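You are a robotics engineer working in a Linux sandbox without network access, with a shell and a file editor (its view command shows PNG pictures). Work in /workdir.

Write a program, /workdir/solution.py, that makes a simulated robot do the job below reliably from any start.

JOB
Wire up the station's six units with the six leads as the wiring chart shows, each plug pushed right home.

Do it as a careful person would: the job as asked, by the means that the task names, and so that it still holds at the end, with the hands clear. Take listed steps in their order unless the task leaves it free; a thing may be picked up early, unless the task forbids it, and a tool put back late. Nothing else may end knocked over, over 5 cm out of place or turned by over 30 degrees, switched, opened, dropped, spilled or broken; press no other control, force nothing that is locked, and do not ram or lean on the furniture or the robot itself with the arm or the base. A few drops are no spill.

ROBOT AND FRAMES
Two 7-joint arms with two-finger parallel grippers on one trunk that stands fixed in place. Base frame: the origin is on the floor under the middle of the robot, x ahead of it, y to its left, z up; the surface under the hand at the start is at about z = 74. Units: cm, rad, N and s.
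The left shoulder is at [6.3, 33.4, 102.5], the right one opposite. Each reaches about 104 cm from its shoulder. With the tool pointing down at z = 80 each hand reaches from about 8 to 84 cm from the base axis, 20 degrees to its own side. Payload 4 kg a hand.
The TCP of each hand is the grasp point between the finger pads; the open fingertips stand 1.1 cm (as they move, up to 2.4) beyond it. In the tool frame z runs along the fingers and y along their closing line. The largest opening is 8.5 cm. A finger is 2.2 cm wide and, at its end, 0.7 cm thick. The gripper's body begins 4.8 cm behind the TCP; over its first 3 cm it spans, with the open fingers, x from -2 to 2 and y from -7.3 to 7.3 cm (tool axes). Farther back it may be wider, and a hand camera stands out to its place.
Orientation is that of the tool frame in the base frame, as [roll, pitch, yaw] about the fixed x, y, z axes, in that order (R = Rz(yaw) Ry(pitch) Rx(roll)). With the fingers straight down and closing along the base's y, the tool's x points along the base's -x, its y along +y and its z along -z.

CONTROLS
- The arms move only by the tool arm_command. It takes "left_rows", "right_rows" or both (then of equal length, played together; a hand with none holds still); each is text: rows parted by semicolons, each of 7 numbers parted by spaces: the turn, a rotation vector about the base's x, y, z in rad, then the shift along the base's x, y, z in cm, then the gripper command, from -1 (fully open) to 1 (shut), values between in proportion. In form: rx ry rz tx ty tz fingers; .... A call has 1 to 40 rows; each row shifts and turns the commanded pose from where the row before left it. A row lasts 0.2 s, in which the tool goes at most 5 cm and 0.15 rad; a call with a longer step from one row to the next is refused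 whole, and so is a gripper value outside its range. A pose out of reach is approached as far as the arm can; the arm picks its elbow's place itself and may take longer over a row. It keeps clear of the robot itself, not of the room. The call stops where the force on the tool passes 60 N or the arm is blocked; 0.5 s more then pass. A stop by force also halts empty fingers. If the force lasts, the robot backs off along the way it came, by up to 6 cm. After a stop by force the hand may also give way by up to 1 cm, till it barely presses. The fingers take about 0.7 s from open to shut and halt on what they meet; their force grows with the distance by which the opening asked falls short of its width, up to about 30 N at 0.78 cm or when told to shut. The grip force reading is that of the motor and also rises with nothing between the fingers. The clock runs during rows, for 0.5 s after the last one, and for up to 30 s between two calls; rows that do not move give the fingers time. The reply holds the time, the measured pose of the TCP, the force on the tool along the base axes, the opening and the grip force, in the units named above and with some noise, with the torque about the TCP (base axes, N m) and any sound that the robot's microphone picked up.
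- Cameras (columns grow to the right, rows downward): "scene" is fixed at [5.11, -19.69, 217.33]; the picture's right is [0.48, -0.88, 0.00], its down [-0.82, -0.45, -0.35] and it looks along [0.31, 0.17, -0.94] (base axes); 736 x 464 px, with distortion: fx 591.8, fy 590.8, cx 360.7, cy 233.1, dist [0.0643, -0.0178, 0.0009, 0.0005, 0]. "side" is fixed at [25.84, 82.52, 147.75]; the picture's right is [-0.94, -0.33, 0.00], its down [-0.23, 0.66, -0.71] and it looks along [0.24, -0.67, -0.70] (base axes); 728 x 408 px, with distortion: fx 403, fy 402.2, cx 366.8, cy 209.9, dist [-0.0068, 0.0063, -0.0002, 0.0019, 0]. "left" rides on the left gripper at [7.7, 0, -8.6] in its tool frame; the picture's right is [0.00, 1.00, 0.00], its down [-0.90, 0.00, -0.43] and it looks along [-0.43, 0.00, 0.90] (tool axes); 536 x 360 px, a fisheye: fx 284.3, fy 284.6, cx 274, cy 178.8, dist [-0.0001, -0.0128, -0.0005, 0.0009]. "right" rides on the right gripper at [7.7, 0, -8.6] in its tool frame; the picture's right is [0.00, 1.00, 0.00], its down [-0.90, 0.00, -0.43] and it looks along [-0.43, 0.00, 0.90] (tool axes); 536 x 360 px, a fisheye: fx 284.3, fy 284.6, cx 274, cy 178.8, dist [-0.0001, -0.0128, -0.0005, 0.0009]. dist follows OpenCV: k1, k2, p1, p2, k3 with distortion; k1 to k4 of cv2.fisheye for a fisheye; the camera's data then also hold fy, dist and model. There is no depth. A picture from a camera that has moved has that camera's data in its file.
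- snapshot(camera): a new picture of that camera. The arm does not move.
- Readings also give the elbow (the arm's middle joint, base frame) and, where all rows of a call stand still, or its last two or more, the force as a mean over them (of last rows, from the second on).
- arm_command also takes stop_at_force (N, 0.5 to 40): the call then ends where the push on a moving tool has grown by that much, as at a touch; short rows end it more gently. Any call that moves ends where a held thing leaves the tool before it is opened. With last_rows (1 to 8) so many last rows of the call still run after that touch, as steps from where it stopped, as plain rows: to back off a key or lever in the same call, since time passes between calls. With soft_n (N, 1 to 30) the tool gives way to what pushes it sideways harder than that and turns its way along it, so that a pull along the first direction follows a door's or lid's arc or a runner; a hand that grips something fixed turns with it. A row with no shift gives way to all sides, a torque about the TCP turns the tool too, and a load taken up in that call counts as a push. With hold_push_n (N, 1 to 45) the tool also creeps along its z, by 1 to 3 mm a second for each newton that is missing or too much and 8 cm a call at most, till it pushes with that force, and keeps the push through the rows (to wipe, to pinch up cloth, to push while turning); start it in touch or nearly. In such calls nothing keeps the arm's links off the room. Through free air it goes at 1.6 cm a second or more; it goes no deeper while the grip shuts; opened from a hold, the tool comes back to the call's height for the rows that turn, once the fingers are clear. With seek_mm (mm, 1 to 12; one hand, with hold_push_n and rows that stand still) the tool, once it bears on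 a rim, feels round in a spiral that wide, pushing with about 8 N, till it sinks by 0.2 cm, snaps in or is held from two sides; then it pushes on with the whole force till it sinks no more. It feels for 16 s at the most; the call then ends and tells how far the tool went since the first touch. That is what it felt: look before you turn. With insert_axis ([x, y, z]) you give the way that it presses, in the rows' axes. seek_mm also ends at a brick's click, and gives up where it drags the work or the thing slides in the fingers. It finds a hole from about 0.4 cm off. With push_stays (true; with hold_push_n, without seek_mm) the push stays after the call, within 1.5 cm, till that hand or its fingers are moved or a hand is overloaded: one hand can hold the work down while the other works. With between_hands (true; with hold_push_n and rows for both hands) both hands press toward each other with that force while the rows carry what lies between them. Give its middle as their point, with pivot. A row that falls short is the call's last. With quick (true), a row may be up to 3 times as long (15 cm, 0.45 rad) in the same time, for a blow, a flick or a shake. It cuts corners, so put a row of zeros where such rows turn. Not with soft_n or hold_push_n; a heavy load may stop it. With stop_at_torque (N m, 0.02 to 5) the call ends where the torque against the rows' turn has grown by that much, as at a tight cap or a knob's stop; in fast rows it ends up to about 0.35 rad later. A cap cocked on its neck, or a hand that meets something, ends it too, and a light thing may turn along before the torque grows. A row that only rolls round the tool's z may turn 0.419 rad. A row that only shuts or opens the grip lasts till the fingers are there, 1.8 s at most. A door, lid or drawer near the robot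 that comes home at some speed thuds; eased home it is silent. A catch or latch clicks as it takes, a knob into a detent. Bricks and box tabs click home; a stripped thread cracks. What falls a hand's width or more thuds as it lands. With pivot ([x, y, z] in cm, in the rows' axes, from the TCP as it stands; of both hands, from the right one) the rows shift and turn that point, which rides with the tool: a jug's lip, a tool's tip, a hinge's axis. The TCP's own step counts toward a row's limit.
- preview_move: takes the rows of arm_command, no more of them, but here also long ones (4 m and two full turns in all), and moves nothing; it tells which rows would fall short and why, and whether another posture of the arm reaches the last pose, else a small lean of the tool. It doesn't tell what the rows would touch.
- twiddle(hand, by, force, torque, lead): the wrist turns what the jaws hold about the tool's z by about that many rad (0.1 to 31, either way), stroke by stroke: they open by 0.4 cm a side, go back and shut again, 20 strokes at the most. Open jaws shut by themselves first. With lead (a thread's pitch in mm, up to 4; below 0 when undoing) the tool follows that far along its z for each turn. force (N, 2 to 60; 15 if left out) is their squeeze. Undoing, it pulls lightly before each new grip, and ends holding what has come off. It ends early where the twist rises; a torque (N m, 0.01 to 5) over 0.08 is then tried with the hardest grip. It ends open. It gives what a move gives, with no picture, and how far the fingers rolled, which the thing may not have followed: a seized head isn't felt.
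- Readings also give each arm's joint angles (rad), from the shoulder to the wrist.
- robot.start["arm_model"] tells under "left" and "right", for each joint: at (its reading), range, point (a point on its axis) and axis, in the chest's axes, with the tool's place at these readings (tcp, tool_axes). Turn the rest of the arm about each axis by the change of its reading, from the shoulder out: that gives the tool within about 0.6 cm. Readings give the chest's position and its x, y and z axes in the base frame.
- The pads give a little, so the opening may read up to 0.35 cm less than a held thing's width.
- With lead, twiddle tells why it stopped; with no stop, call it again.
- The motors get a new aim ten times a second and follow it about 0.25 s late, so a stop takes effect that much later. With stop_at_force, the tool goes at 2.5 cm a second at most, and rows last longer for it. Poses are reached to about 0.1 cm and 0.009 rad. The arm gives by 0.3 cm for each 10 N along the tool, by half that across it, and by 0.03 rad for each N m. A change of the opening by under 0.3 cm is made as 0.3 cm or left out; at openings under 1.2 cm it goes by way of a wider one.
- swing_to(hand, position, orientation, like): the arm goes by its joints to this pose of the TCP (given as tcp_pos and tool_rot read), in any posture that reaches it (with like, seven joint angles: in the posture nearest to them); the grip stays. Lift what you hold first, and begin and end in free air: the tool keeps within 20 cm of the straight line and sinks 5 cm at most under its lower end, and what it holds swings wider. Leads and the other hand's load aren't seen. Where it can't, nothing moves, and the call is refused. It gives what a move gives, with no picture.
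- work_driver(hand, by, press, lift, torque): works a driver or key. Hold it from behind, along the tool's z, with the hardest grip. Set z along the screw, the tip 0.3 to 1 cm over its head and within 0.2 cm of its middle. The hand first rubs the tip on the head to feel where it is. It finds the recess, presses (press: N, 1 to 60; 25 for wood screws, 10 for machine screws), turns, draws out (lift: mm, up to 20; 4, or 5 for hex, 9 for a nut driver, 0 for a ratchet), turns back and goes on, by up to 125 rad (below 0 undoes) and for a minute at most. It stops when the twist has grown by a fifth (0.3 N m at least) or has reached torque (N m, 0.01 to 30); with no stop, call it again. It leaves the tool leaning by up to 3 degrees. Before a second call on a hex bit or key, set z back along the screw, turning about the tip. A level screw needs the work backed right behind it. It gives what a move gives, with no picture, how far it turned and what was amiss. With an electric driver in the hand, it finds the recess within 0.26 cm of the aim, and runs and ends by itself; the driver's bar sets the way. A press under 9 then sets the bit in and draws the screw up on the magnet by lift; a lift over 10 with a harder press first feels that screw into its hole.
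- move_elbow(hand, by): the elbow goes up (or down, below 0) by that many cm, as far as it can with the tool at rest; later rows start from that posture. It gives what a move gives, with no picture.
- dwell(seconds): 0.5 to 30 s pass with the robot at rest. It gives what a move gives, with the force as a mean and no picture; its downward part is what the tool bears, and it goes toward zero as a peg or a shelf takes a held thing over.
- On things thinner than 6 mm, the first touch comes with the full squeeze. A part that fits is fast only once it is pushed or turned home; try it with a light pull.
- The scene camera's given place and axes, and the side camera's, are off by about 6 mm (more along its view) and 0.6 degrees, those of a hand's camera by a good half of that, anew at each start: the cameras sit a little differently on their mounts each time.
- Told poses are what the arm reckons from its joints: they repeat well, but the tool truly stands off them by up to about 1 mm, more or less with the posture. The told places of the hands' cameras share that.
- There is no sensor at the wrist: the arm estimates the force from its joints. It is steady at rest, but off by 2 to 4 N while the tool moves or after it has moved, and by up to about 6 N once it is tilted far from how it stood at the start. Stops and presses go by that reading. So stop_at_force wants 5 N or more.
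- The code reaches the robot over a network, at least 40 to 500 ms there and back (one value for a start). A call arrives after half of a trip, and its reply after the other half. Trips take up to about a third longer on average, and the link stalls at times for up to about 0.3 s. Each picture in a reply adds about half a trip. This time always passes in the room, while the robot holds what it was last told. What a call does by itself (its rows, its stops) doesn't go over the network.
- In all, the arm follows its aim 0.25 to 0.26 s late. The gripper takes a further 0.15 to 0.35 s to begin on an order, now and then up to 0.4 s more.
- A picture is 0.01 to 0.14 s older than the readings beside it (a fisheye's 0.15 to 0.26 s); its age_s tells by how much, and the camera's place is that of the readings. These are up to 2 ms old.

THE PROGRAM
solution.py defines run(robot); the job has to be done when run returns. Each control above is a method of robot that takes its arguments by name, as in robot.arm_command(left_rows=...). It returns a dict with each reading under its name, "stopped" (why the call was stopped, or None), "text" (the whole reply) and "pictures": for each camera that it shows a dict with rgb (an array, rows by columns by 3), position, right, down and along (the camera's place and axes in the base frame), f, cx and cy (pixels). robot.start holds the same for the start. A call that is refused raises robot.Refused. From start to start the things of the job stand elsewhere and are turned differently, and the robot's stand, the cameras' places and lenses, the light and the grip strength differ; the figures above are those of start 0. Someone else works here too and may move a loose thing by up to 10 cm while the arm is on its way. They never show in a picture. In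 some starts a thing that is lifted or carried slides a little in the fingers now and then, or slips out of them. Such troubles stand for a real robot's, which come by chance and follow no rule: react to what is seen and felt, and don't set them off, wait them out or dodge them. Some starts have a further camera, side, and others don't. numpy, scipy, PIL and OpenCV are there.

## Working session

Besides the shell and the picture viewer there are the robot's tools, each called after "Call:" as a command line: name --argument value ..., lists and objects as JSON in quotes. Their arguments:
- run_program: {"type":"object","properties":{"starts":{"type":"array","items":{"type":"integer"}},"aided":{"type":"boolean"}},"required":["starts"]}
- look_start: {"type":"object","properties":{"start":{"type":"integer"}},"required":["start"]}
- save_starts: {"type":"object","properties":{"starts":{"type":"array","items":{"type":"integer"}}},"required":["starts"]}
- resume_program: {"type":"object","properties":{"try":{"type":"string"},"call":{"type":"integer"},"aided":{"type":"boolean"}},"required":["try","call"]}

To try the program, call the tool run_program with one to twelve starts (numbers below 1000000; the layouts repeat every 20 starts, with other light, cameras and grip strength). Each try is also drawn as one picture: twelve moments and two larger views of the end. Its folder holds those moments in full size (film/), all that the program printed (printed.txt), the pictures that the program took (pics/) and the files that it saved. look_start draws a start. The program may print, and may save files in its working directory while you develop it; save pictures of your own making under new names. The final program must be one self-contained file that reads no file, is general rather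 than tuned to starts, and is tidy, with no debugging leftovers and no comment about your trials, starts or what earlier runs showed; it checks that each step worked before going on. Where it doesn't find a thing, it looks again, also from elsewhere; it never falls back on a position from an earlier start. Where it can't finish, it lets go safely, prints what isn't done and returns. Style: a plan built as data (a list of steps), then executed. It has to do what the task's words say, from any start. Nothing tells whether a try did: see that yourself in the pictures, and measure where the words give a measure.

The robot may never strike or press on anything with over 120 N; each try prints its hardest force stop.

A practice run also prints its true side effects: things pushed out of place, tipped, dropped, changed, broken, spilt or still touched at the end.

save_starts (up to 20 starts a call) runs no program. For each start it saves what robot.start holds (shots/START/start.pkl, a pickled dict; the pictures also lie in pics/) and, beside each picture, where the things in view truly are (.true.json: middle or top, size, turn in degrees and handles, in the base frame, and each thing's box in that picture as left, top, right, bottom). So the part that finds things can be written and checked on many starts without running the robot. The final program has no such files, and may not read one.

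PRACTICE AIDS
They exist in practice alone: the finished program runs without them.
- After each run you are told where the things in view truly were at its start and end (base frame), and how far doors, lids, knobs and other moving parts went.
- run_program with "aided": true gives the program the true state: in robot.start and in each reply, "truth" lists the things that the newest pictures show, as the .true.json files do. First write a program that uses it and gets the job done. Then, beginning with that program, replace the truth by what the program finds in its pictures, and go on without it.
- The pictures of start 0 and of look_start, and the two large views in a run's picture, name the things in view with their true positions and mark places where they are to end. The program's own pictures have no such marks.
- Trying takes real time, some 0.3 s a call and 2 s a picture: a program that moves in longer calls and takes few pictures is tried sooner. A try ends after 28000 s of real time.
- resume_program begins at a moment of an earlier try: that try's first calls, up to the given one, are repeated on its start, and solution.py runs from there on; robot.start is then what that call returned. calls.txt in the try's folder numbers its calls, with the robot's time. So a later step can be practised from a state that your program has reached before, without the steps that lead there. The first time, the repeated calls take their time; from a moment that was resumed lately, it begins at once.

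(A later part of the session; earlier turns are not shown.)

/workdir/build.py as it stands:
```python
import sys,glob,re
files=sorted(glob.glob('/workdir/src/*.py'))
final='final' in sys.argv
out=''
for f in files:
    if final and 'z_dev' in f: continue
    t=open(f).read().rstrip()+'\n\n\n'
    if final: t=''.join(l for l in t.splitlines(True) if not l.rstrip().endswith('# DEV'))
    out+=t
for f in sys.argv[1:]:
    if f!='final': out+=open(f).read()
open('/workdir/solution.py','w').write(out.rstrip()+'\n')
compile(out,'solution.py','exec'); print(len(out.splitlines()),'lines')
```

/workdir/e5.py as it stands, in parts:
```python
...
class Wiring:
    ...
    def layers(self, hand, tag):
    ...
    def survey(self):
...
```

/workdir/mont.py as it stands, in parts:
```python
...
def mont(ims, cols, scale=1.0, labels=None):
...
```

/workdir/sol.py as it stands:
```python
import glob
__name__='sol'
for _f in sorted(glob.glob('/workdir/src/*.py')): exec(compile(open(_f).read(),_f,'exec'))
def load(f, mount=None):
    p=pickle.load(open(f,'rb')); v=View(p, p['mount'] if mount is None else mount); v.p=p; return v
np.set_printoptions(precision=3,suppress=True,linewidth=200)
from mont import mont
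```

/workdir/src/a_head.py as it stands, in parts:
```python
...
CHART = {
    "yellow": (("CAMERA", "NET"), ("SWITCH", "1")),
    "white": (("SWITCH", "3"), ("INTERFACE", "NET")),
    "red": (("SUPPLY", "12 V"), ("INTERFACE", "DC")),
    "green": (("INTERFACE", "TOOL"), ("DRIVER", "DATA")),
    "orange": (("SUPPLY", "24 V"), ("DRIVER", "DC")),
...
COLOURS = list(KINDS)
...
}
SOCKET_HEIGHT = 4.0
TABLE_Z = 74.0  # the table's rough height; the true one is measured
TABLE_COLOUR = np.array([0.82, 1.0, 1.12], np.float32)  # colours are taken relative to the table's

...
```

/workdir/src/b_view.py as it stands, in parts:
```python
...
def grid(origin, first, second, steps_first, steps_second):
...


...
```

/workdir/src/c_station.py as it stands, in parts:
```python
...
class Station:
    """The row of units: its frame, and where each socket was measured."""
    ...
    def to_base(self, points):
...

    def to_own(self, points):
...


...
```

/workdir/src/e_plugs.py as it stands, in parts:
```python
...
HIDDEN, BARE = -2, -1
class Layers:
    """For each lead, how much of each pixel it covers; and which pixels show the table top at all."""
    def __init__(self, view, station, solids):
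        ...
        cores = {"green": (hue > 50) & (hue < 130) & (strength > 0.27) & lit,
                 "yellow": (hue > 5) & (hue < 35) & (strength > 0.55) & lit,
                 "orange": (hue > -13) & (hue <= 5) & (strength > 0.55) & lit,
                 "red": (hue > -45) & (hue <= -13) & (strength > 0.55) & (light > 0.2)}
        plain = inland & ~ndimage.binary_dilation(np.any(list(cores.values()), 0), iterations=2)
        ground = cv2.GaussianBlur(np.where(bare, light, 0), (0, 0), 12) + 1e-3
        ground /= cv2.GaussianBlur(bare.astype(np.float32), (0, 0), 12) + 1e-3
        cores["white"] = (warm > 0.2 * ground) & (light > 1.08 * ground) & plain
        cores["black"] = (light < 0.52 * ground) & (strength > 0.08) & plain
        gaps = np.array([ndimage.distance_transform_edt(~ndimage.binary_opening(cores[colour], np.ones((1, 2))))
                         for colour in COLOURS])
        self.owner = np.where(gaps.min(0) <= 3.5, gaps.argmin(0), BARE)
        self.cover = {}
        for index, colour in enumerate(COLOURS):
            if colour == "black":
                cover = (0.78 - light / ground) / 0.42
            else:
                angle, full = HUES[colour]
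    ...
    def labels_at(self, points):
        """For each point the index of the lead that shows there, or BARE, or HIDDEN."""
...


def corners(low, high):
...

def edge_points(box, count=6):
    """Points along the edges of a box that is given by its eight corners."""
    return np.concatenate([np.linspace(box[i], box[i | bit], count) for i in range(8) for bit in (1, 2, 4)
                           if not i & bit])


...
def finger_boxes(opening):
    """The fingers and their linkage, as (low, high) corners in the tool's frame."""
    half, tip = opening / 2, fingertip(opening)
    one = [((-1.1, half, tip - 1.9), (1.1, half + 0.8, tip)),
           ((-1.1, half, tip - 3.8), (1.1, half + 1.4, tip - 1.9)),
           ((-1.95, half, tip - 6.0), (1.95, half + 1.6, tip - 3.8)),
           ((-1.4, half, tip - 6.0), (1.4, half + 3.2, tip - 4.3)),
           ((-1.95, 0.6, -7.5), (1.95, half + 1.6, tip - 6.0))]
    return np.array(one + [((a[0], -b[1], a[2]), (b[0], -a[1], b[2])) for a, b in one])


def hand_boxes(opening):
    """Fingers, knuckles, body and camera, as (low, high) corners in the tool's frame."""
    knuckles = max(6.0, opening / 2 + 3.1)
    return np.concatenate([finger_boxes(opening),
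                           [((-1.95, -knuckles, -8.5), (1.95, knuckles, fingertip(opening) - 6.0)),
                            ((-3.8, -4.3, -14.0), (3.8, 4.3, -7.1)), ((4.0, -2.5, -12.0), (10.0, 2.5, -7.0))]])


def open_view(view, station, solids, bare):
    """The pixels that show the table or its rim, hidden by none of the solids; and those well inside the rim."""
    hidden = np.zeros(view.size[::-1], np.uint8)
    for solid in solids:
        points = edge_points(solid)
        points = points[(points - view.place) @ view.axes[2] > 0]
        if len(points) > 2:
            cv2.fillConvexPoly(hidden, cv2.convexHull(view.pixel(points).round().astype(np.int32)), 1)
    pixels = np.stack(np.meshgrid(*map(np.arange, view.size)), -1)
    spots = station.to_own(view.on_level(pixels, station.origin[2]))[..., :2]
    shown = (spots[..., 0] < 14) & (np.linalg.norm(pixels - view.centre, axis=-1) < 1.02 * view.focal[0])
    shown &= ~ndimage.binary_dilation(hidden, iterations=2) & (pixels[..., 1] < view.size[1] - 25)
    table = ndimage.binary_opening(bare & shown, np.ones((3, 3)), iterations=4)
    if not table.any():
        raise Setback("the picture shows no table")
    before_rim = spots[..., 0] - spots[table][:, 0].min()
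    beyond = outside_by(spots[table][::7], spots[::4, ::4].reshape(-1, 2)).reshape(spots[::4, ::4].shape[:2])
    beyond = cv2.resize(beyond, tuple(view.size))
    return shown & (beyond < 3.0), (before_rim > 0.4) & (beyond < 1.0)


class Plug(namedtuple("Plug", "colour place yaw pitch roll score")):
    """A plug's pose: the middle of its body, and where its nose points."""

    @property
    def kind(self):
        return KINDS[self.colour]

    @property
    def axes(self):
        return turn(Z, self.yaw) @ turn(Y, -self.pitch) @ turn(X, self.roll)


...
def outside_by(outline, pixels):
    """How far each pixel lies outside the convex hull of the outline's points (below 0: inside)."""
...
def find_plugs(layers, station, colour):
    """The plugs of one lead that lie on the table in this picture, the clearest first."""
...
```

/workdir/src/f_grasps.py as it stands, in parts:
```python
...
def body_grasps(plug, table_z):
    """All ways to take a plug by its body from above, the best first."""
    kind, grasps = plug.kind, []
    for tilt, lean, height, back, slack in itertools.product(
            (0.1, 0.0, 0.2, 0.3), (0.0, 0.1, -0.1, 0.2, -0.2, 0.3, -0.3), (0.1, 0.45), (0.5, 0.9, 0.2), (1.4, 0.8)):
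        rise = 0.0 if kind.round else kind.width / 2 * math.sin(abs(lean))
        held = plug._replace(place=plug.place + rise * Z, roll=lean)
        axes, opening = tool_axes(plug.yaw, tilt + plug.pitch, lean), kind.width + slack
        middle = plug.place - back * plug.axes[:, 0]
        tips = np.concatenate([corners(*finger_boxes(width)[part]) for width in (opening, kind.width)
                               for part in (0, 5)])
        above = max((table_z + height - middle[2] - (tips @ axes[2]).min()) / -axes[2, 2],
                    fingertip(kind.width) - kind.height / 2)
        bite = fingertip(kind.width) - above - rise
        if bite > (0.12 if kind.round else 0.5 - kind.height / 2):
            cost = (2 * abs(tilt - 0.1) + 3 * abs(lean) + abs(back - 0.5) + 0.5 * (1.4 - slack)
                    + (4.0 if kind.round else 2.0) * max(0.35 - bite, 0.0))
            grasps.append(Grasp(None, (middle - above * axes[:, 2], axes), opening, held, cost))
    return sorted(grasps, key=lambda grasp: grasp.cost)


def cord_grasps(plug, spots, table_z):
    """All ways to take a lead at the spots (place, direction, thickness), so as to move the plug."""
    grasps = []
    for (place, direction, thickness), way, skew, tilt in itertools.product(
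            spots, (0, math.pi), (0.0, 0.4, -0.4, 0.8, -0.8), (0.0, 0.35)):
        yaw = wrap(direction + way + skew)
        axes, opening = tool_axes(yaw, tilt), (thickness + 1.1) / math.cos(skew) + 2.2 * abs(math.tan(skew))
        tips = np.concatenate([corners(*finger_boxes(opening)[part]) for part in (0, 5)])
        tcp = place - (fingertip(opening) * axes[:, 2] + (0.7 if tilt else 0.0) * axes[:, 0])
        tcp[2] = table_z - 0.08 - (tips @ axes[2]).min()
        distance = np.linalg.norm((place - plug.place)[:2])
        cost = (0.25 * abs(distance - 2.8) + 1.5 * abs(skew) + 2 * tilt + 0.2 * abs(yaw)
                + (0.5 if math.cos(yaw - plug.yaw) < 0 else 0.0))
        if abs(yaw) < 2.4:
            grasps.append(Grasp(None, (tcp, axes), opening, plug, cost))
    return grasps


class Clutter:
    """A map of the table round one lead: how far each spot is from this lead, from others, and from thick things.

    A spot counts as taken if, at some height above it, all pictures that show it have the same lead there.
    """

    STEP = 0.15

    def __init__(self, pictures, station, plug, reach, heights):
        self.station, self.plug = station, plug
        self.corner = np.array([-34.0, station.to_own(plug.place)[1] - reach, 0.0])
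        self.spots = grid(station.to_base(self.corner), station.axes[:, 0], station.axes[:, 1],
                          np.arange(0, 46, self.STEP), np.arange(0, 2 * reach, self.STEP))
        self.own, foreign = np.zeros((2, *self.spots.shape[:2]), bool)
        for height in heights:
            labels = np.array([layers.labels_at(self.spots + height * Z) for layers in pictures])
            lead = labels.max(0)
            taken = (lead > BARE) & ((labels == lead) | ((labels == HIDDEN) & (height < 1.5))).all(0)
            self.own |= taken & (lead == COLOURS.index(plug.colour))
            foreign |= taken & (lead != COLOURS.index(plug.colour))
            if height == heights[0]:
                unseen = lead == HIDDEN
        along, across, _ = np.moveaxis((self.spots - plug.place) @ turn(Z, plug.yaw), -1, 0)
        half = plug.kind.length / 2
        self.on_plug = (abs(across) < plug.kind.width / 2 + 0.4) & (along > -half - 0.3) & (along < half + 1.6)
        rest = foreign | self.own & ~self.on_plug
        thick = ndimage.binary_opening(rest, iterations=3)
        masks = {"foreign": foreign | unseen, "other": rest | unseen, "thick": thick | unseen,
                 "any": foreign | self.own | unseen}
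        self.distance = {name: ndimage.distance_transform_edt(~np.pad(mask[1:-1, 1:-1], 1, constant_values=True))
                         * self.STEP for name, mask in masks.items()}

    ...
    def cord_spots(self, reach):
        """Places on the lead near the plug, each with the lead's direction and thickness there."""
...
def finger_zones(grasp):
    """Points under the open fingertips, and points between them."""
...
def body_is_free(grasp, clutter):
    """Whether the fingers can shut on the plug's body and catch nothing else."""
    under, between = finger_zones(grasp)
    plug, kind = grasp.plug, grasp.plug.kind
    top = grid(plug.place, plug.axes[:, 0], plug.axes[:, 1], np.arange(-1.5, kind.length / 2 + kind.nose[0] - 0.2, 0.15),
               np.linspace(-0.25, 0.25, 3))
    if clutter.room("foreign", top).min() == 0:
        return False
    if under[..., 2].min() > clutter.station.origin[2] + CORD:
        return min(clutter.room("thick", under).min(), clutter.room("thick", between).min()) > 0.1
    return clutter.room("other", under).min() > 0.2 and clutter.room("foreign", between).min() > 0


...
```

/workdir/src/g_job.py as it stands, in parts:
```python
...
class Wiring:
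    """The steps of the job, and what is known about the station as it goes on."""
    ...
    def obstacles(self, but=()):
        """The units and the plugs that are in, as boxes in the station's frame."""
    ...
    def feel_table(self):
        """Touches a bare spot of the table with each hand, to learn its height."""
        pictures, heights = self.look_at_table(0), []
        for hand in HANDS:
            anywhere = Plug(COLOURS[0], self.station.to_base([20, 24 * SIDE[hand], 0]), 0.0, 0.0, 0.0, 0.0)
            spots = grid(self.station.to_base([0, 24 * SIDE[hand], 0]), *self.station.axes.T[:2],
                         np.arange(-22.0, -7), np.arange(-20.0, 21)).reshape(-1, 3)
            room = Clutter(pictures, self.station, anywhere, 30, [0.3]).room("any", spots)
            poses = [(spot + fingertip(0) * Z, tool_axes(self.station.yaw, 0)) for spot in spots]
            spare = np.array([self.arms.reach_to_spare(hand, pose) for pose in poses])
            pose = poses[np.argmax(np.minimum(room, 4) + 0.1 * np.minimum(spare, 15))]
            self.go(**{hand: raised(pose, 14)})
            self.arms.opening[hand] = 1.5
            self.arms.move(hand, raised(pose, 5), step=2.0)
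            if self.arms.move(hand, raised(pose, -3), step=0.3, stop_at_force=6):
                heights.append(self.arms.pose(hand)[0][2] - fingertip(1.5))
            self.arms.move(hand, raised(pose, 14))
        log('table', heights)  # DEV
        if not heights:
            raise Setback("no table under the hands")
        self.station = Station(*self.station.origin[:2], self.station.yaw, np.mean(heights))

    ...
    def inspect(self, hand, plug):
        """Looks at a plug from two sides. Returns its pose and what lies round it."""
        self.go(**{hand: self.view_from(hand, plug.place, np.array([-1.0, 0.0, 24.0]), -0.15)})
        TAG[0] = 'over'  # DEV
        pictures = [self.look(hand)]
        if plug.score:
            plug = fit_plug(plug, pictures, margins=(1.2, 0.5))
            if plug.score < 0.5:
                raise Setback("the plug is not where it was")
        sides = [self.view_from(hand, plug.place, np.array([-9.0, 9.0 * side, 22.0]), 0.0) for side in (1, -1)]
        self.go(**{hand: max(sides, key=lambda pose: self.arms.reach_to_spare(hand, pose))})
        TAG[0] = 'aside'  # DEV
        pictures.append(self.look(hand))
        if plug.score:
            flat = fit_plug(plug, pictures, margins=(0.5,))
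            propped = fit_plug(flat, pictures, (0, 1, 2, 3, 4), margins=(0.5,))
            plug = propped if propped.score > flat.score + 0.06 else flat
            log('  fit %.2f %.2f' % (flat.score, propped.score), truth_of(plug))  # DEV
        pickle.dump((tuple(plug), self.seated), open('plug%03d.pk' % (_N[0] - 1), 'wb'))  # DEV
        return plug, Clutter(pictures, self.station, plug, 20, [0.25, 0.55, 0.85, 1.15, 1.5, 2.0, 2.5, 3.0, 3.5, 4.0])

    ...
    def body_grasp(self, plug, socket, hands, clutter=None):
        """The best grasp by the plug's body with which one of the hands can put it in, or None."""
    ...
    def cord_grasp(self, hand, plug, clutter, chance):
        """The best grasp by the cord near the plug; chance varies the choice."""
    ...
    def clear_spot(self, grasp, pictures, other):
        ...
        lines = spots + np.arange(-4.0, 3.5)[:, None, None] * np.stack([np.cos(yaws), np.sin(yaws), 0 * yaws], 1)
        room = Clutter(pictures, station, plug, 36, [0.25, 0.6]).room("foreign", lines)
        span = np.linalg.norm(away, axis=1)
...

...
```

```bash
            hand, plug = self.plug_in_socket(colour, socket)
            if plug is None:
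                break
            if (self.station.sockets[socket] - plug.place) @ inward < plug.kind.length / 2 + HOME_GAP:
                return presses == 0
            grasp = body_grasps(plug, plug.place[2] - plug.kind.height / 2)[0]._replace(hand=hand)
            self.take(grasp)
            self.arms.move(hand, (grasp.pose[0] + 3.5 * inward, grasp.pose[1]), step=0.25, stop_at_force=PUSH + 4 * presses)
            log('  pressed', self.arms.heard("snap"))  # DEV
            self.release(hand, grasp.opening)
        else:
            return False
        self.seated.discard(socket)
        return False

    # ------------------------------------------------------------ the steps

    def advance(self, colour, misses):
        """Does the next thing for a lead: puts one of its plugs in, or moves one to where it can be taken."""
        free = sorted((name for name in CHART[colour] if name not in self.seated),
                      key=lambda name: -self.station.sockets[name][1])
        plugs, pictures = self.loose_plugs(colour, len(free), misses)
        if not plugs:
            raise Setback("no loose %s plug in sight" % colour)
        if len(plugs) < len(free):
            free = [min(free, key=lambda name: np.linalg.norm(self.station.sockets[name] - plugs[0].place))]
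        pairs = list(zip(plugs, free))
        # The end that has to go outward comes first: it draws the other end along.
        if sum(plug.place[1] - self.station.sockets[name][1] for plug, name in pairs) > 0:
            pairs.reverse()
        pairs.sort(key=lambda pair: self.body_grasp(*pair, HANDS) is None)
        plug, socket = pairs[misses // 2 % len(pairs)]
        other = next((each for each in plugs if each is not plug), None)
        poses = [(plug.place + 2 * Z, tool_axes(plug.yaw, 0.1)), (plug.place + 14 * Z, tool_axes(0, 0))]
        if self.body_grasp(plug, socket, HANDS):
            poses.append((self.station.sockets[socket] + 2 * Z, tool_axes(self.station.yaw, 0.15)))
        hand = self.best_hand(lambda hand: poses)
        plug, clutter = self.inspect(hand, plug)
        grasp = plug.score > 0.55 and misses % 3 < 2 and self.body_grasp(plug, socket, [hand], clutter)
        if grasp and self.arms.can_follow(hand, raised(grasp.pose, 12), grasp.pose):
            log('  body', hand, socket, 'cost %.2f lean %.1f open %.1f' % (grasp.cost, grasp.plug.roll, grasp.opening))  # DEV
            self.put_in(grasp, socket, pictures, other)
            self.check(colour, socket)
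            mark(colour[0] + '+')  # DEV
        else:
            grasp = self.cord_grasp(hand, plug, clutter, 0.7 * misses)
            log('  cord', hand, 'cost %.2f open %.1f' % (grasp.cost, grasp.opening), self.station.to_own(grasp.pose[0]).round(1), 'yaw %.2f' % yaw_of(grasp.pose[1]))  # DEV
            self.tow(grasp, pictures, other)
            mark(colour[0] + '~')  # DEV

    def connect(self, colour):
        misses, trouble = 0, "the plugs do not stay in"
        for _ in range(TRIES):
            if self.seated.issuperset(CHART[colour]):
                return
            try:
                self.advance(colour, misses)
                misses = 0
            except (Setback, self.robot.Refused) as error:
                misses, trouble = misses + 1, str(error)
                log('  SETBACK', error); mark(colour[0] + '!(%s)' % str(error)[-22:])  # DEV
                self.let_go()
        if not self.seated.issuperset(CHART[colour]):
            raise Setback(trouble)

    def check_all(self):
        """Looks at every plug and mends what is amiss, until one round finds all of them home."""
        for _ in range(3):
            amiss = [colour for colour, sockets in CHART.items() for socket in sockets
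                     if socket not in self.seated or not self.check(colour, socket)]
            if not amiss:
                return
            mark('amiss %s' % amiss)  # DEV
            for colour in dict.fromkeys(amiss):
                self.connect(colour)
        raise Setback("not seen to be right home: " + ", ".join(amiss))


Step = namedtuple("Step", "title action arguments vital")


def make_plan():
    return [
        Step("get the arms ready", Wiring.get_ready, (), True),
        Step("find the station", Wiring.find_station, (), True),
        Step("feel the table's height", Wiring.feel_table, (), True),
        Step("measure the sockets", Wiring.measure_sockets, (), True),
        *[Step("connect the %s lead" % colour, Wiring.connect, (colour,), False)
          for colour in ("yellow", "green", "white", "orange", "red", "black")],
        Step("check every plug", Wiring.check_all, (), False),
        Step("take the hands away", Wiring.go, (), False),
    ]


def run(robot):
    wiring = Wiring(robot)
    for step in make_plan():
        try:
            step.action(wiring, *step.arguments)
        except (Setback, robot.Refused) as error:
            print("Could not %s: %s." % (step.title, error))
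            wiring.let_go()
            if step.vital:
                break
    missing = ["%s in %s %s" % (colour, *name) for colour, names in CHART.items() for name in names
               if name not in wiring.seated]
    print("Not plugged in: " + ", ".join(missing) if missing else "All twelve plugs are in.")
E
cat >> src/z_dev.py <<'E'

def log(*a): print(*a, file=_LOG, flush=True) if _LOG else print(*a)
def mark(s): print(s, end=' ', flush=True)
def truth_of(plug):
    ts = [t for t in TRUTH[0] or [] if t['name'] == plug.colour+' plug']
    if not ts: return ''
    t = min(ts, key=lambda t: np.linalg.norm(plug.place-t['centre']))
    return 'err %s yaw %.2f pitch %.2f tilt %s size %s' % (((plug.place-t['centre']) @ turn(Z, plug.yaw)).round(2), wrap(plug.yaw-math.radians(t['yaw']+90)), plug.pitch, t.get('tilt'), t['size'])
E
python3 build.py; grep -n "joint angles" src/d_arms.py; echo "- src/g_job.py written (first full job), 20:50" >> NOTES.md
```

```text
1276 lines
32:        joints = self.reply[hand + "_joint angles"]
```

```bash
cd /workdir && wc -l src/*.py && cat >> sol.py <<'E'
class FakeRobot:
    start=pickle.load(open('/workdir/shots/0/start.pkl','rb'))
    class Refused(Exception): pass
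    def preview_move(self,**k): return {'text':''}
def wiring_of(d):
    w=Wiring(FakeRobot()); o,y,s=pickle.load(open(d+'/station.pk','rb')); w.station=Station(o[0],o[1],y,o[2]); w.station.sockets=s; return w
def layers_of(w,f,but=()):
    v=load(f); p=v.p
    solids=[w.station.to_base(corners(*b)) for b in w.obstacles(but)]+[p['tcp']+corners(*b)@p['tool'].T for b in hand_boxes(p['width'])[:-2]]
    return Layers(v,w.station,solids)
PAL=np.array([(90,90,90),(200,170,130),(0,230,255),(255,255,255),(0,0,230),(0,160,0),(0,130,255),(0,0,0)],np.uint8)
def label_img(L): return PAL[L.labels.astype(int)+2][::-1,::-1].copy()
def clutter_img(C,grasps=()):
    im=np.full(C.own.shape+(3,),220,np.uint8); im[C.distance['foreign']==0]=(90,90,90); im[C.distance['thick']==0]=(40,40,40); im[C.own]=(0,0,255)
    for g in grasps:
        for z,c in zip(finger_zones(g),((255,0,0),)):
            k=((C.station.to_own(z.reshape(-1,3))-C.corner)[:,:2]/C.STEP).round().astype(int); im[k[:,0],k[:,1]]=c
    return im[::-1,::-1].copy()
E
cat > t12.py <<'E'
exec(open('sol.py').read())
d='runs/006_start4'; w=wiring_of(d)
t=time.time(); Ls=[layers_of(w,f) for f in sorted(glob.glob(d+'/*survey.pkl'))[-2:]]; print(time.time()-t)
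ims=[label_img(L) for L in Ls]
for c in COLOURS:
    t=time.time(); ps=[p for L in Ls for p in find_plugs(L,w.station,c)]
    print(c,[(w.station.to_own(p.place)[:2].round(1).tolist(),round(p.yaw,2),round(float(p.score),2)) for p in ps],round(time.time()-t,2))
p=ps[0]
t=time.time(); C=Clutter(Ls,w.station,p,36,[.25,.6]); print('clutter',time.time()-t)
ims.append(clutter_img(C))
fs=sorted(glob.glob(d+'/*over.pkl'))[-2:]
for f in fs:
    h=sorted(glob.glob(f.rsplit('/',1)[0]+'/p%03d*'%(int(f.split('/')[-1][1:4])+1)))[0]
    Ls=[layers_of(w,f),layers_of(w,h)]; ims+= [label_img(L) for L in Ls]
    ps=[p for c in COLOURS for p in find_plugs(Ls[0],w.station,c)]
    p=min(ps,key=lambda p:np.linalg.norm(p.place-Ls[0].view.place)); print(p)
    t=time.time(); C=Clutter(Ls,w.station,p,20,[0.25, 0.55, 0.85, 1.15, 1.5, 2.0, 2.5, 3.0, 3.5, 4.0]); print('clutter',time.time()-t)
    t=time.time(); g=w.body_grasp(p,CHART[p.colour][0],['right'],C); print('body',g and g.cost,time.time()-t)
    t=time.time(); g2=w.cord_grasp('right',p,C,0); print('cord',g2.cost,len(C.cord_spots(18)),time.time()-t)
    ims.append(clutter_img(C,[x for x in (g,g2) if x]))
cv2.imwrite('v/a.png',mont(ims,3,1))
E
python3 t12.py
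```

```text
   92 src/a_head.py
   67 src/b_view.py
  108 src/c_station.py
  116 src/d_arms.py
  244 src/e_plugs.py
  160 src/f_grasps.py
  456 src/g_job.py
   25 src/z_dev.py
 1268 total
0.2399599552154541
yellow [([-2.9, 40.3], np.float64(-0.1), 0.85)] 0.27
white [([-2.6, 6.8], np.float64(0.09), 0.9), ([-0.6, 19.2], np.float64(2.71), 0.69), ([-2.2, 7.3], np.float64(0.27), 0.72)] 0.33
red [([-19.8, -7.3], np.float64(-1.26), 0.87), ([-1.0, 4.9], np.float64(0.24), 0.76), ([-8.0, 6.0], np.float64(0.24), 0.64), ([-19.7, -7.2], np.float64(-1.25), 0.87), ([-1.1, 10.0], np.float64(0.09), 0.74)] 0.65
green [([0.4, -0.2], np.float64(0.03), 0.8), ([-10.5, -22.5], np.float64(-1.26), 0.84)] 0.17
orange [([-22.4, -4.4], np.float64(2.03), 0.87), ([-14.8, -17.1], np.float64(-1.08), 0.61), ([-22.4, -4.1], np.float64(2.02), 0.9), ([-1.0, -25.1], np.float64(0.1), 0.68)] 0.4
black [([-14.1, -15.7], np.float64(1.34), 0.73), ([4.7, -34.7], np.float64(2.98), 0.77)] 0.16
clutter 0.06536412239074707
Plug(colour='black', place=array([ 42.878, -32.105,  74.549]), yaw=np.float64(1.3442418936704525), pitch=np.float64(0.0), roll=np.float64(0.0), score=np.float64(0.7578708494059343))
clutter 0.12462091445922852
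body None 0.032802581787109375
cord 2.4953853728061515 18 0.05556917190551758
Plug(colour='green', place=array([ 46.304, -39.143,  74.549]), yaw=np.float64(-1.2863418361427719), pitch=np.float64(0.0), roll=np.float64(0.0), score=np.float64(0.8649799427400611))
clutter 0.12255454063415527
body None 0.036142826080322266
cord 2.774353615117807 34 0.08753800392150879
```

View /workdir/v/a.png

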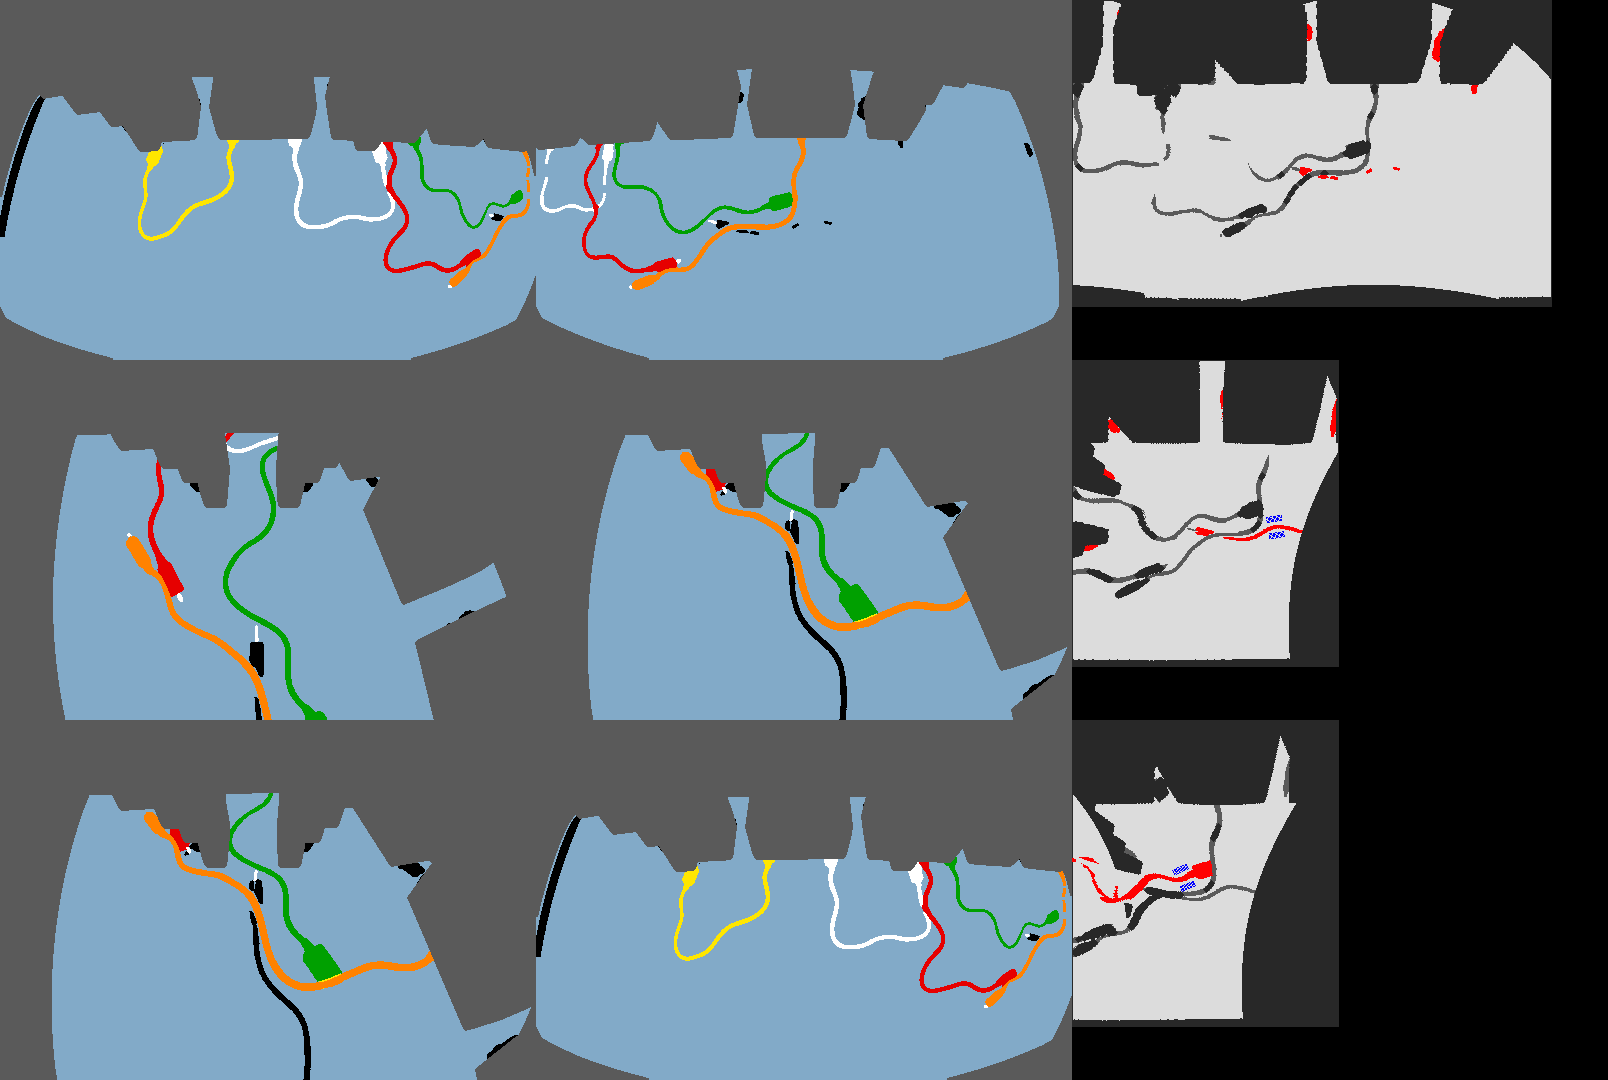

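```bash
cd /workdir && cat > t13.py <<'E'
exec(open('sol.py').read())
ims=[]
for d in ['runs/006_start4','runs/006_start2','runs/006_start9','runs/006_start14']:
    f=sorted(glob.glob(d+'/*right_survey.pkl'))[-1]; v=load(f)
    image = cv2.GaussianBlur(v.image, (0, 0), 0.6)
    light = image.sum(-1) / TABLE_COLOUR.sum()
    red, green, blue = np.moveaxis(image - light[..., None] * TABLE_COLOUR, -1, 0)
    warm, lush = red - blue, green - (red + blue) / 2
    st=np.hypot(warm,lush)/(light+.05)
    cl=cv2.morphologyEx(light,cv2.MORPH_CLOSE,np.ones((7,7)))
    sl=np.s_[40:230,100:440]
    ims+=[v.p['rgb'][sl][::-1,::-1,::-1].copy(), cv2.applyColorMap(np.clip(light/cl*200,0,255).astype(np.uint8)[sl][::-1,::-1].copy(),cv2.COLORMAP_JET), cv2.applyColorMap(np.clip(st*1000,0,255).astype(np.uint8)[sl][::-1,::-1].copy(),cv2.COLORMAP_JET)]
cv2.imwrite('v/a.png',mont(ims,3,1.5))
E
python3 t13.py
```

```text
(no output)
```

View /workdir/v/a.png

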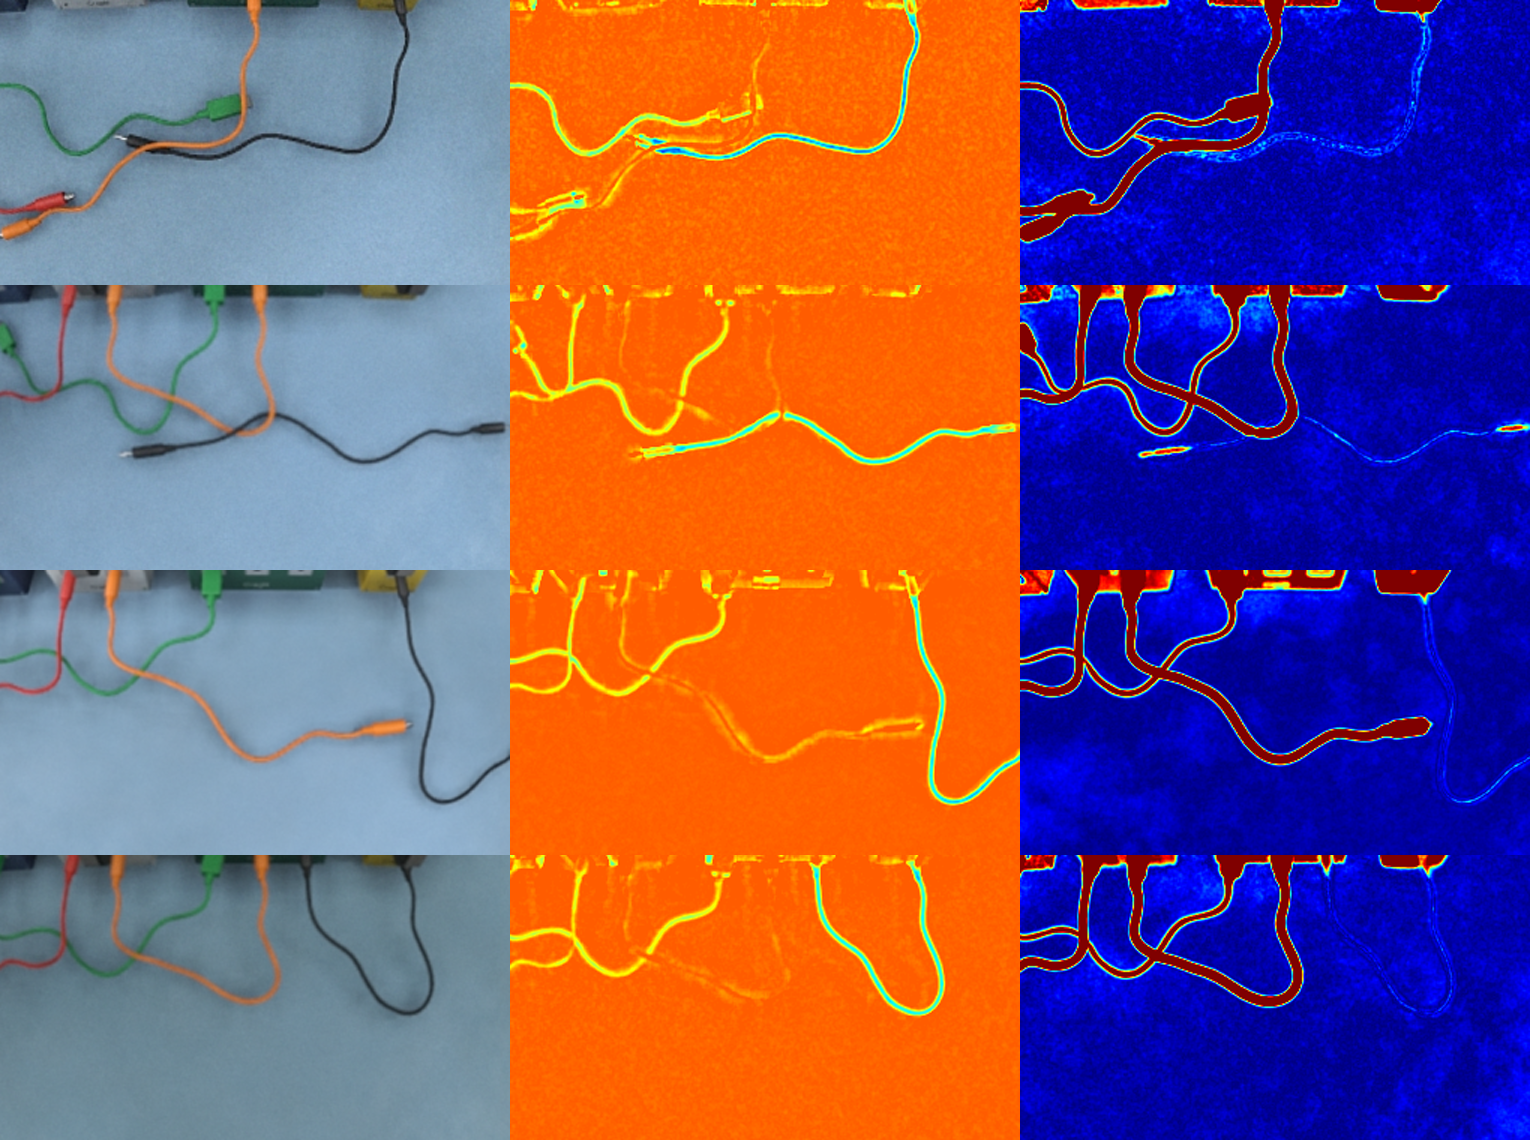

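```bash
cd /workdir && cat > ed.py <<'E'
def sub(path, old, new, n=1):
    path='/workdir/src/'+path; t=open(path).read(); assert t.count(old)==n, (path, old, t.count(old)); open(path,'w').write(t.replace(old,new))
def between(path, a, b, new):
    path='/workdir/src/'+path; t=open(path).read(); assert t.count(a)==1,(a,t.count(a)); i=t.index(a); j=t.index(b,i+1) if b else len(t); open(path,'w').write(t[:i]+new+t[j:])
E
python3 - <<'E'
from ed import *
sub('e_plugs.py','''        cores["black"] = (light < 0.52 * ground) & (strength > 0.08) & plain
''','''        dark_line = light < 0.64 * np.minimum(cv2.morphologyEx(light, cv2.MORPH_CLOSE, np.ones((7, 7))), ground)
        cores["black"] = ((light < 0.52 * ground) & (strength > 0.08) | dark_line) & plain
''')
sub('e_plugs.py','''           ((-1.4, half, tip - 6.0), (1.4, half + 3.2, tip - 4.3)),
''','''           ((-1.4, half, tip - 6.0), (1.4, half + 3.2, tip - 4.3)),
           ((-1.4, half, tip - 4.3), (1.4, half + 2.4, tip - 3.5)),
''')
sub('e_plugs.py','''def hand_boxes(opening):''','''def tip_corners(opening):
    boxes = finger_boxes(opening)
    return np.concatenate([corners(*boxes[0]), corners(*boxes[len(boxes) // 2])])


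def hand_boxes(opening):''')
sub('f_grasps.py','''        tips = np.concatenate([corners(*finger_boxes(width)[part]) for width in (opening, kind.width)
                               for part in (0, 5)])
''','''        tips = np.concatenate([tip_corners(opening), tip_corners(kind.width)])
''')
sub('f_grasps.py','''        tips = np.concatenate([corners(*finger_boxes(opening)[part]) for part in (0, 5)])
''','')
sub('f_grasps.py','(tips @ axes[2]).min()\n        distance','(tip_corners(opening) @ axes[2]).min()\n        distance')
sub('e_plugs.py','''    hidden = np.zeros(view.size[::-1], np.uint8)
    for solid in solids:
''','''    hidden = np.zeros(view.size[::-1], np.uint8)
    footprint = corners((0, -42.7, 0), (10, 42.7, 0))
    for solid in [*solids, station.to_base(footprint)]:
''')
sub('e_plugs.py','points = edge_points(solid)','points = edge_points(solid, 20)')
sub('e_plugs.py','def edge_points(box, count=6):','def edge_points(box, count):')
between('e_plugs.py','    before_rim = spots','class Plug','''    coarse = spots[::4, ::4]
    beyond = outside_by(np.concatenate([spots[table][::7], footprint[:, :2]]), coarse.reshape(-1, 2))
    beyond = cv2.resize(beyond.reshape(coarse.shape[:2]), tuple(view.size))
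    return shown & (beyond < 3.0), beyond < -0.4


''')
between('f_grasps.py','''    A spot counts as taken''','''        along, across, _''','''    With two close pictures of the same place (stereo), a spot counts as taken only if both have the same lead at
    some height above it.
    """

    STEP = 0.15

    def __init__(self, pictures, station, plug, stereo):
        self.station, self.plug, reach = station, plug, 20 if stereo else 36
        self.corner = np.array([-34.0, station.to_own(plug.place)[1] - reach, 0.0])
        self.spots = grid(station.to_base(self.corner), station.axes[:, 0], station.axes[:, 1],
                          np.arange(0, 46, self.STEP), np.arange(0, 2 * reach, self.STEP))
        self.own, foreign = np.zeros((2, *self.spots.shape[:2]), bool)
        for height in (4.0, 3.5, 3.0, 2.5, 2.0, 1.5, 1.15, 0.85, 0.55, 0.25) if stereo else (0.3,):
            labels = np.array([layers.labels_at(self.spots + height * Z) for layers in pictures])
            lead = labels.max(0)
            taken, unseen = lead > BARE, lead == HIDDEN
            if stereo:
                taken &= ((labels == lead) | (labels == HIDDEN) & (height < 1.0)).all(0)
            self.own |= taken & (lead == COLOURS.index(plug.colour))
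            foreign |= taken & (lead != COLOURS.index(plug.colour))
''')
sub('g_job.py','anywhere, 30, [0.3])','anywhere, stereo=False)')
sub('g_job.py','plug, 20, [0.25, 0.55, 0.85, 1.15, 1.5, 2.0, 2.5, 3.0, 3.5, 4.0])','plug, stereo=True)')
sub('g_job.py','plug, 36, [0.25, 0.6])','plug, stereo=False)')
E
sed -i 's/,36,\[.25,.6\])/,False)/; s/,20,\[0.25.*4.0\])/,True)/' t12.py; python3 t12.py
```

```text
0.19405508041381836
yellow [([-2.9, 40.3], np.float64(-0.1), 0.85)] 0.25
white [([-2.6, 6.7], np.float64(0.07), 0.89), ([-2.6, 7.4], np.float64(-2.67), 0.66)] 0.33
red [([-19.8, -7.3], np.float64(-1.26), 0.87), ([-8.0, 6.0], np.float64(0.24), 0.64), ([-2.9, 4.4], np.float64(-0.18), 0.6), ([-19.7, -7.2], np.float64(-1.25), 0.87)] 0.61
green [([-10.5, -22.5], np.float64(-1.26), 0.84)] 0.17
orange [([-22.4, -4.4], np.float64(2.03), 0.87), ([-14.7, -17.2], np.float64(-1.1), 0.61), ([-22.4, -4.1], np.float64(2.02), 0.9)] 0.41
black [([-14.1, -15.6], np.float64(1.33), 0.74), ([-14.0, -15.6], np.float64(1.34), 0.63)] 0.13
clutter 0.03967785835266113
Plug(colour='black', place=array([ 42.879, -32.108,  74.549]), yaw=np.float64(1.34563684417094), pitch=np.float64(0.0), roll=np.float64(0.0), score=np.float64(0.7668063039009184))
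clutter 0.1302051544189453
body None 0.031313180923461914
cord 2.47175551790865 15 0.04520463943481445
Plug(colour='green', place=array([ 46.304, -39.143,  74.549]), yaw=np.float64(-1.2863418361427719), pitch=np.float64(0.0), roll=np.float64(0.0), score=np.float64(0.8649799427400611))
clutter 0.12203645706176758
body None 0.03428840637207031
cord 2.35669116817485 31 0.07704639434814453
```

View /workdir/v/a.png

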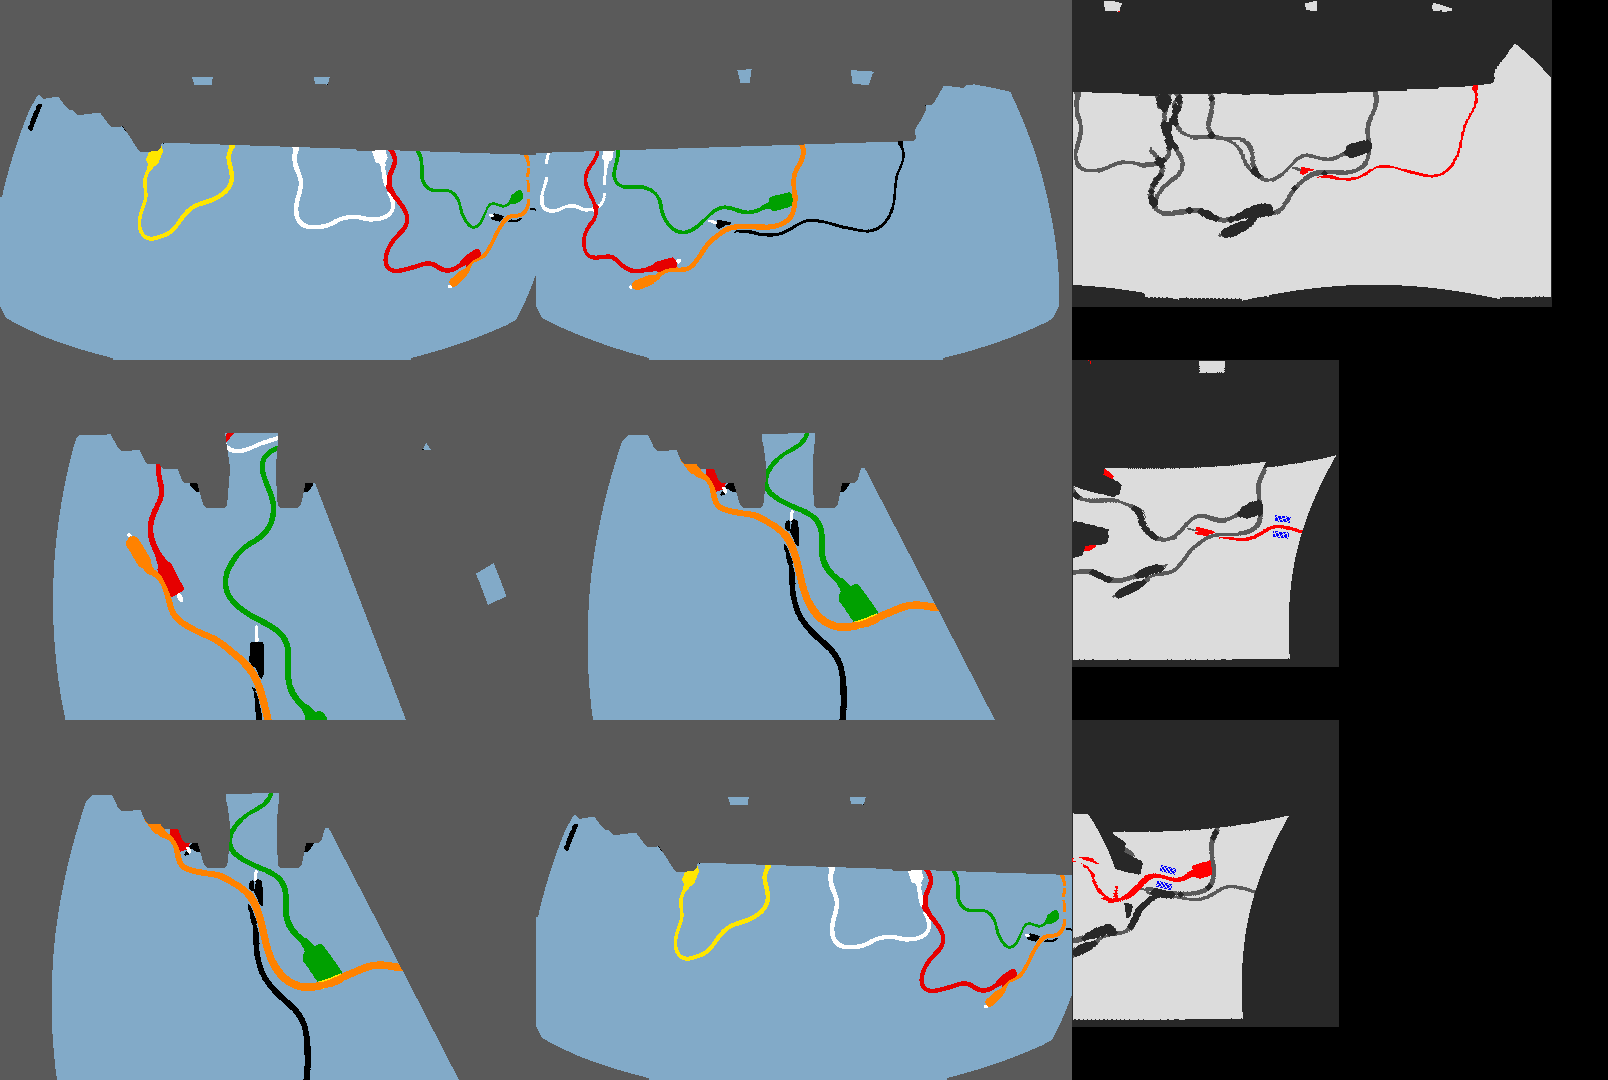

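```bash
cd /workdir && python3 - <<'E'
from ed import *
sub('e_plugs.py','''    footprint = corners((0, -42.7, 0), (10, 42.7, 0))
    for solid in [*solids, station.to_base(footprint)]:
''','''    for solid in solids:
''')
sub('e_plugs.py','edge_points(solid, 20)','edge_points(solid, 6)')
sub('e_plugs.py','''    shown = (spots[..., 0] < 14) & (np''','''    shown = spots[..., 0] < np.where(abs(spots[..., 1]) < ROW_END, 0.0, 14.0)
    shown &= (np''')
sub('e_plugs.py','shown &= (np.linalg.norm(pixels - view.centre, axis=-1) < 1.02 * view.focal[0])','shown &= np.linalg.norm(pixels - view.centre, axis=-1) < 1.02 * view.focal[0]')
sub('e_plugs.py','[spots[table][::7], footprint[:, :2]]','[spots[table][::7], [(5, ROW_END), (5, -ROW_END)]]')
sub('a_head.py','SOCKET_HEIGHT = 4.0\n','SOCKET_HEIGHT = 4.0\nROW_END = 42.7  # from the middle of the row to the outer feet\n')
sub('f_grasps.py','''    top = grid(plug.place, plug.axes[:, 0], plug.axes[:, 1], np.arange(-1.5, kind.length / 2 + kind.nose[0] - 0.2, 0.15),
               np.linspace(-0.25, 0.25, 3))
''','''    top = np.linspace(-0.4, 0.4, 17)[:, None] * kind.length * plug.axes[:, 0] + plug.place
''')
E
python3 t12.py | tail -8; python3 build.py
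```

```text
Plug(colour='black', place=array([ 42.879, -32.108,  74.549]), yaw=np.float64(1.34563684417094), pitch=np.float64(0.0), roll=np.float64(0.0), score=np.float64(0.7668063039009184))
clutter 0.12662553787231445
body None 0.029651165008544922
cord 2.47175551790865 15 0.04605531692504883
Plug(colour='green', place=array([ 46.304, -39.143,  74.549]), yaw=np.float64(-1.2863418361427719), pitch=np.float64(0.0), roll=np.float64(0.0), score=np.float64(0.8649799427400611))
clutter 0.1262505054473877
body None 0.033434152603149414
cord 2.35669116817485 31 0.07793402671813965
1283 lines
```

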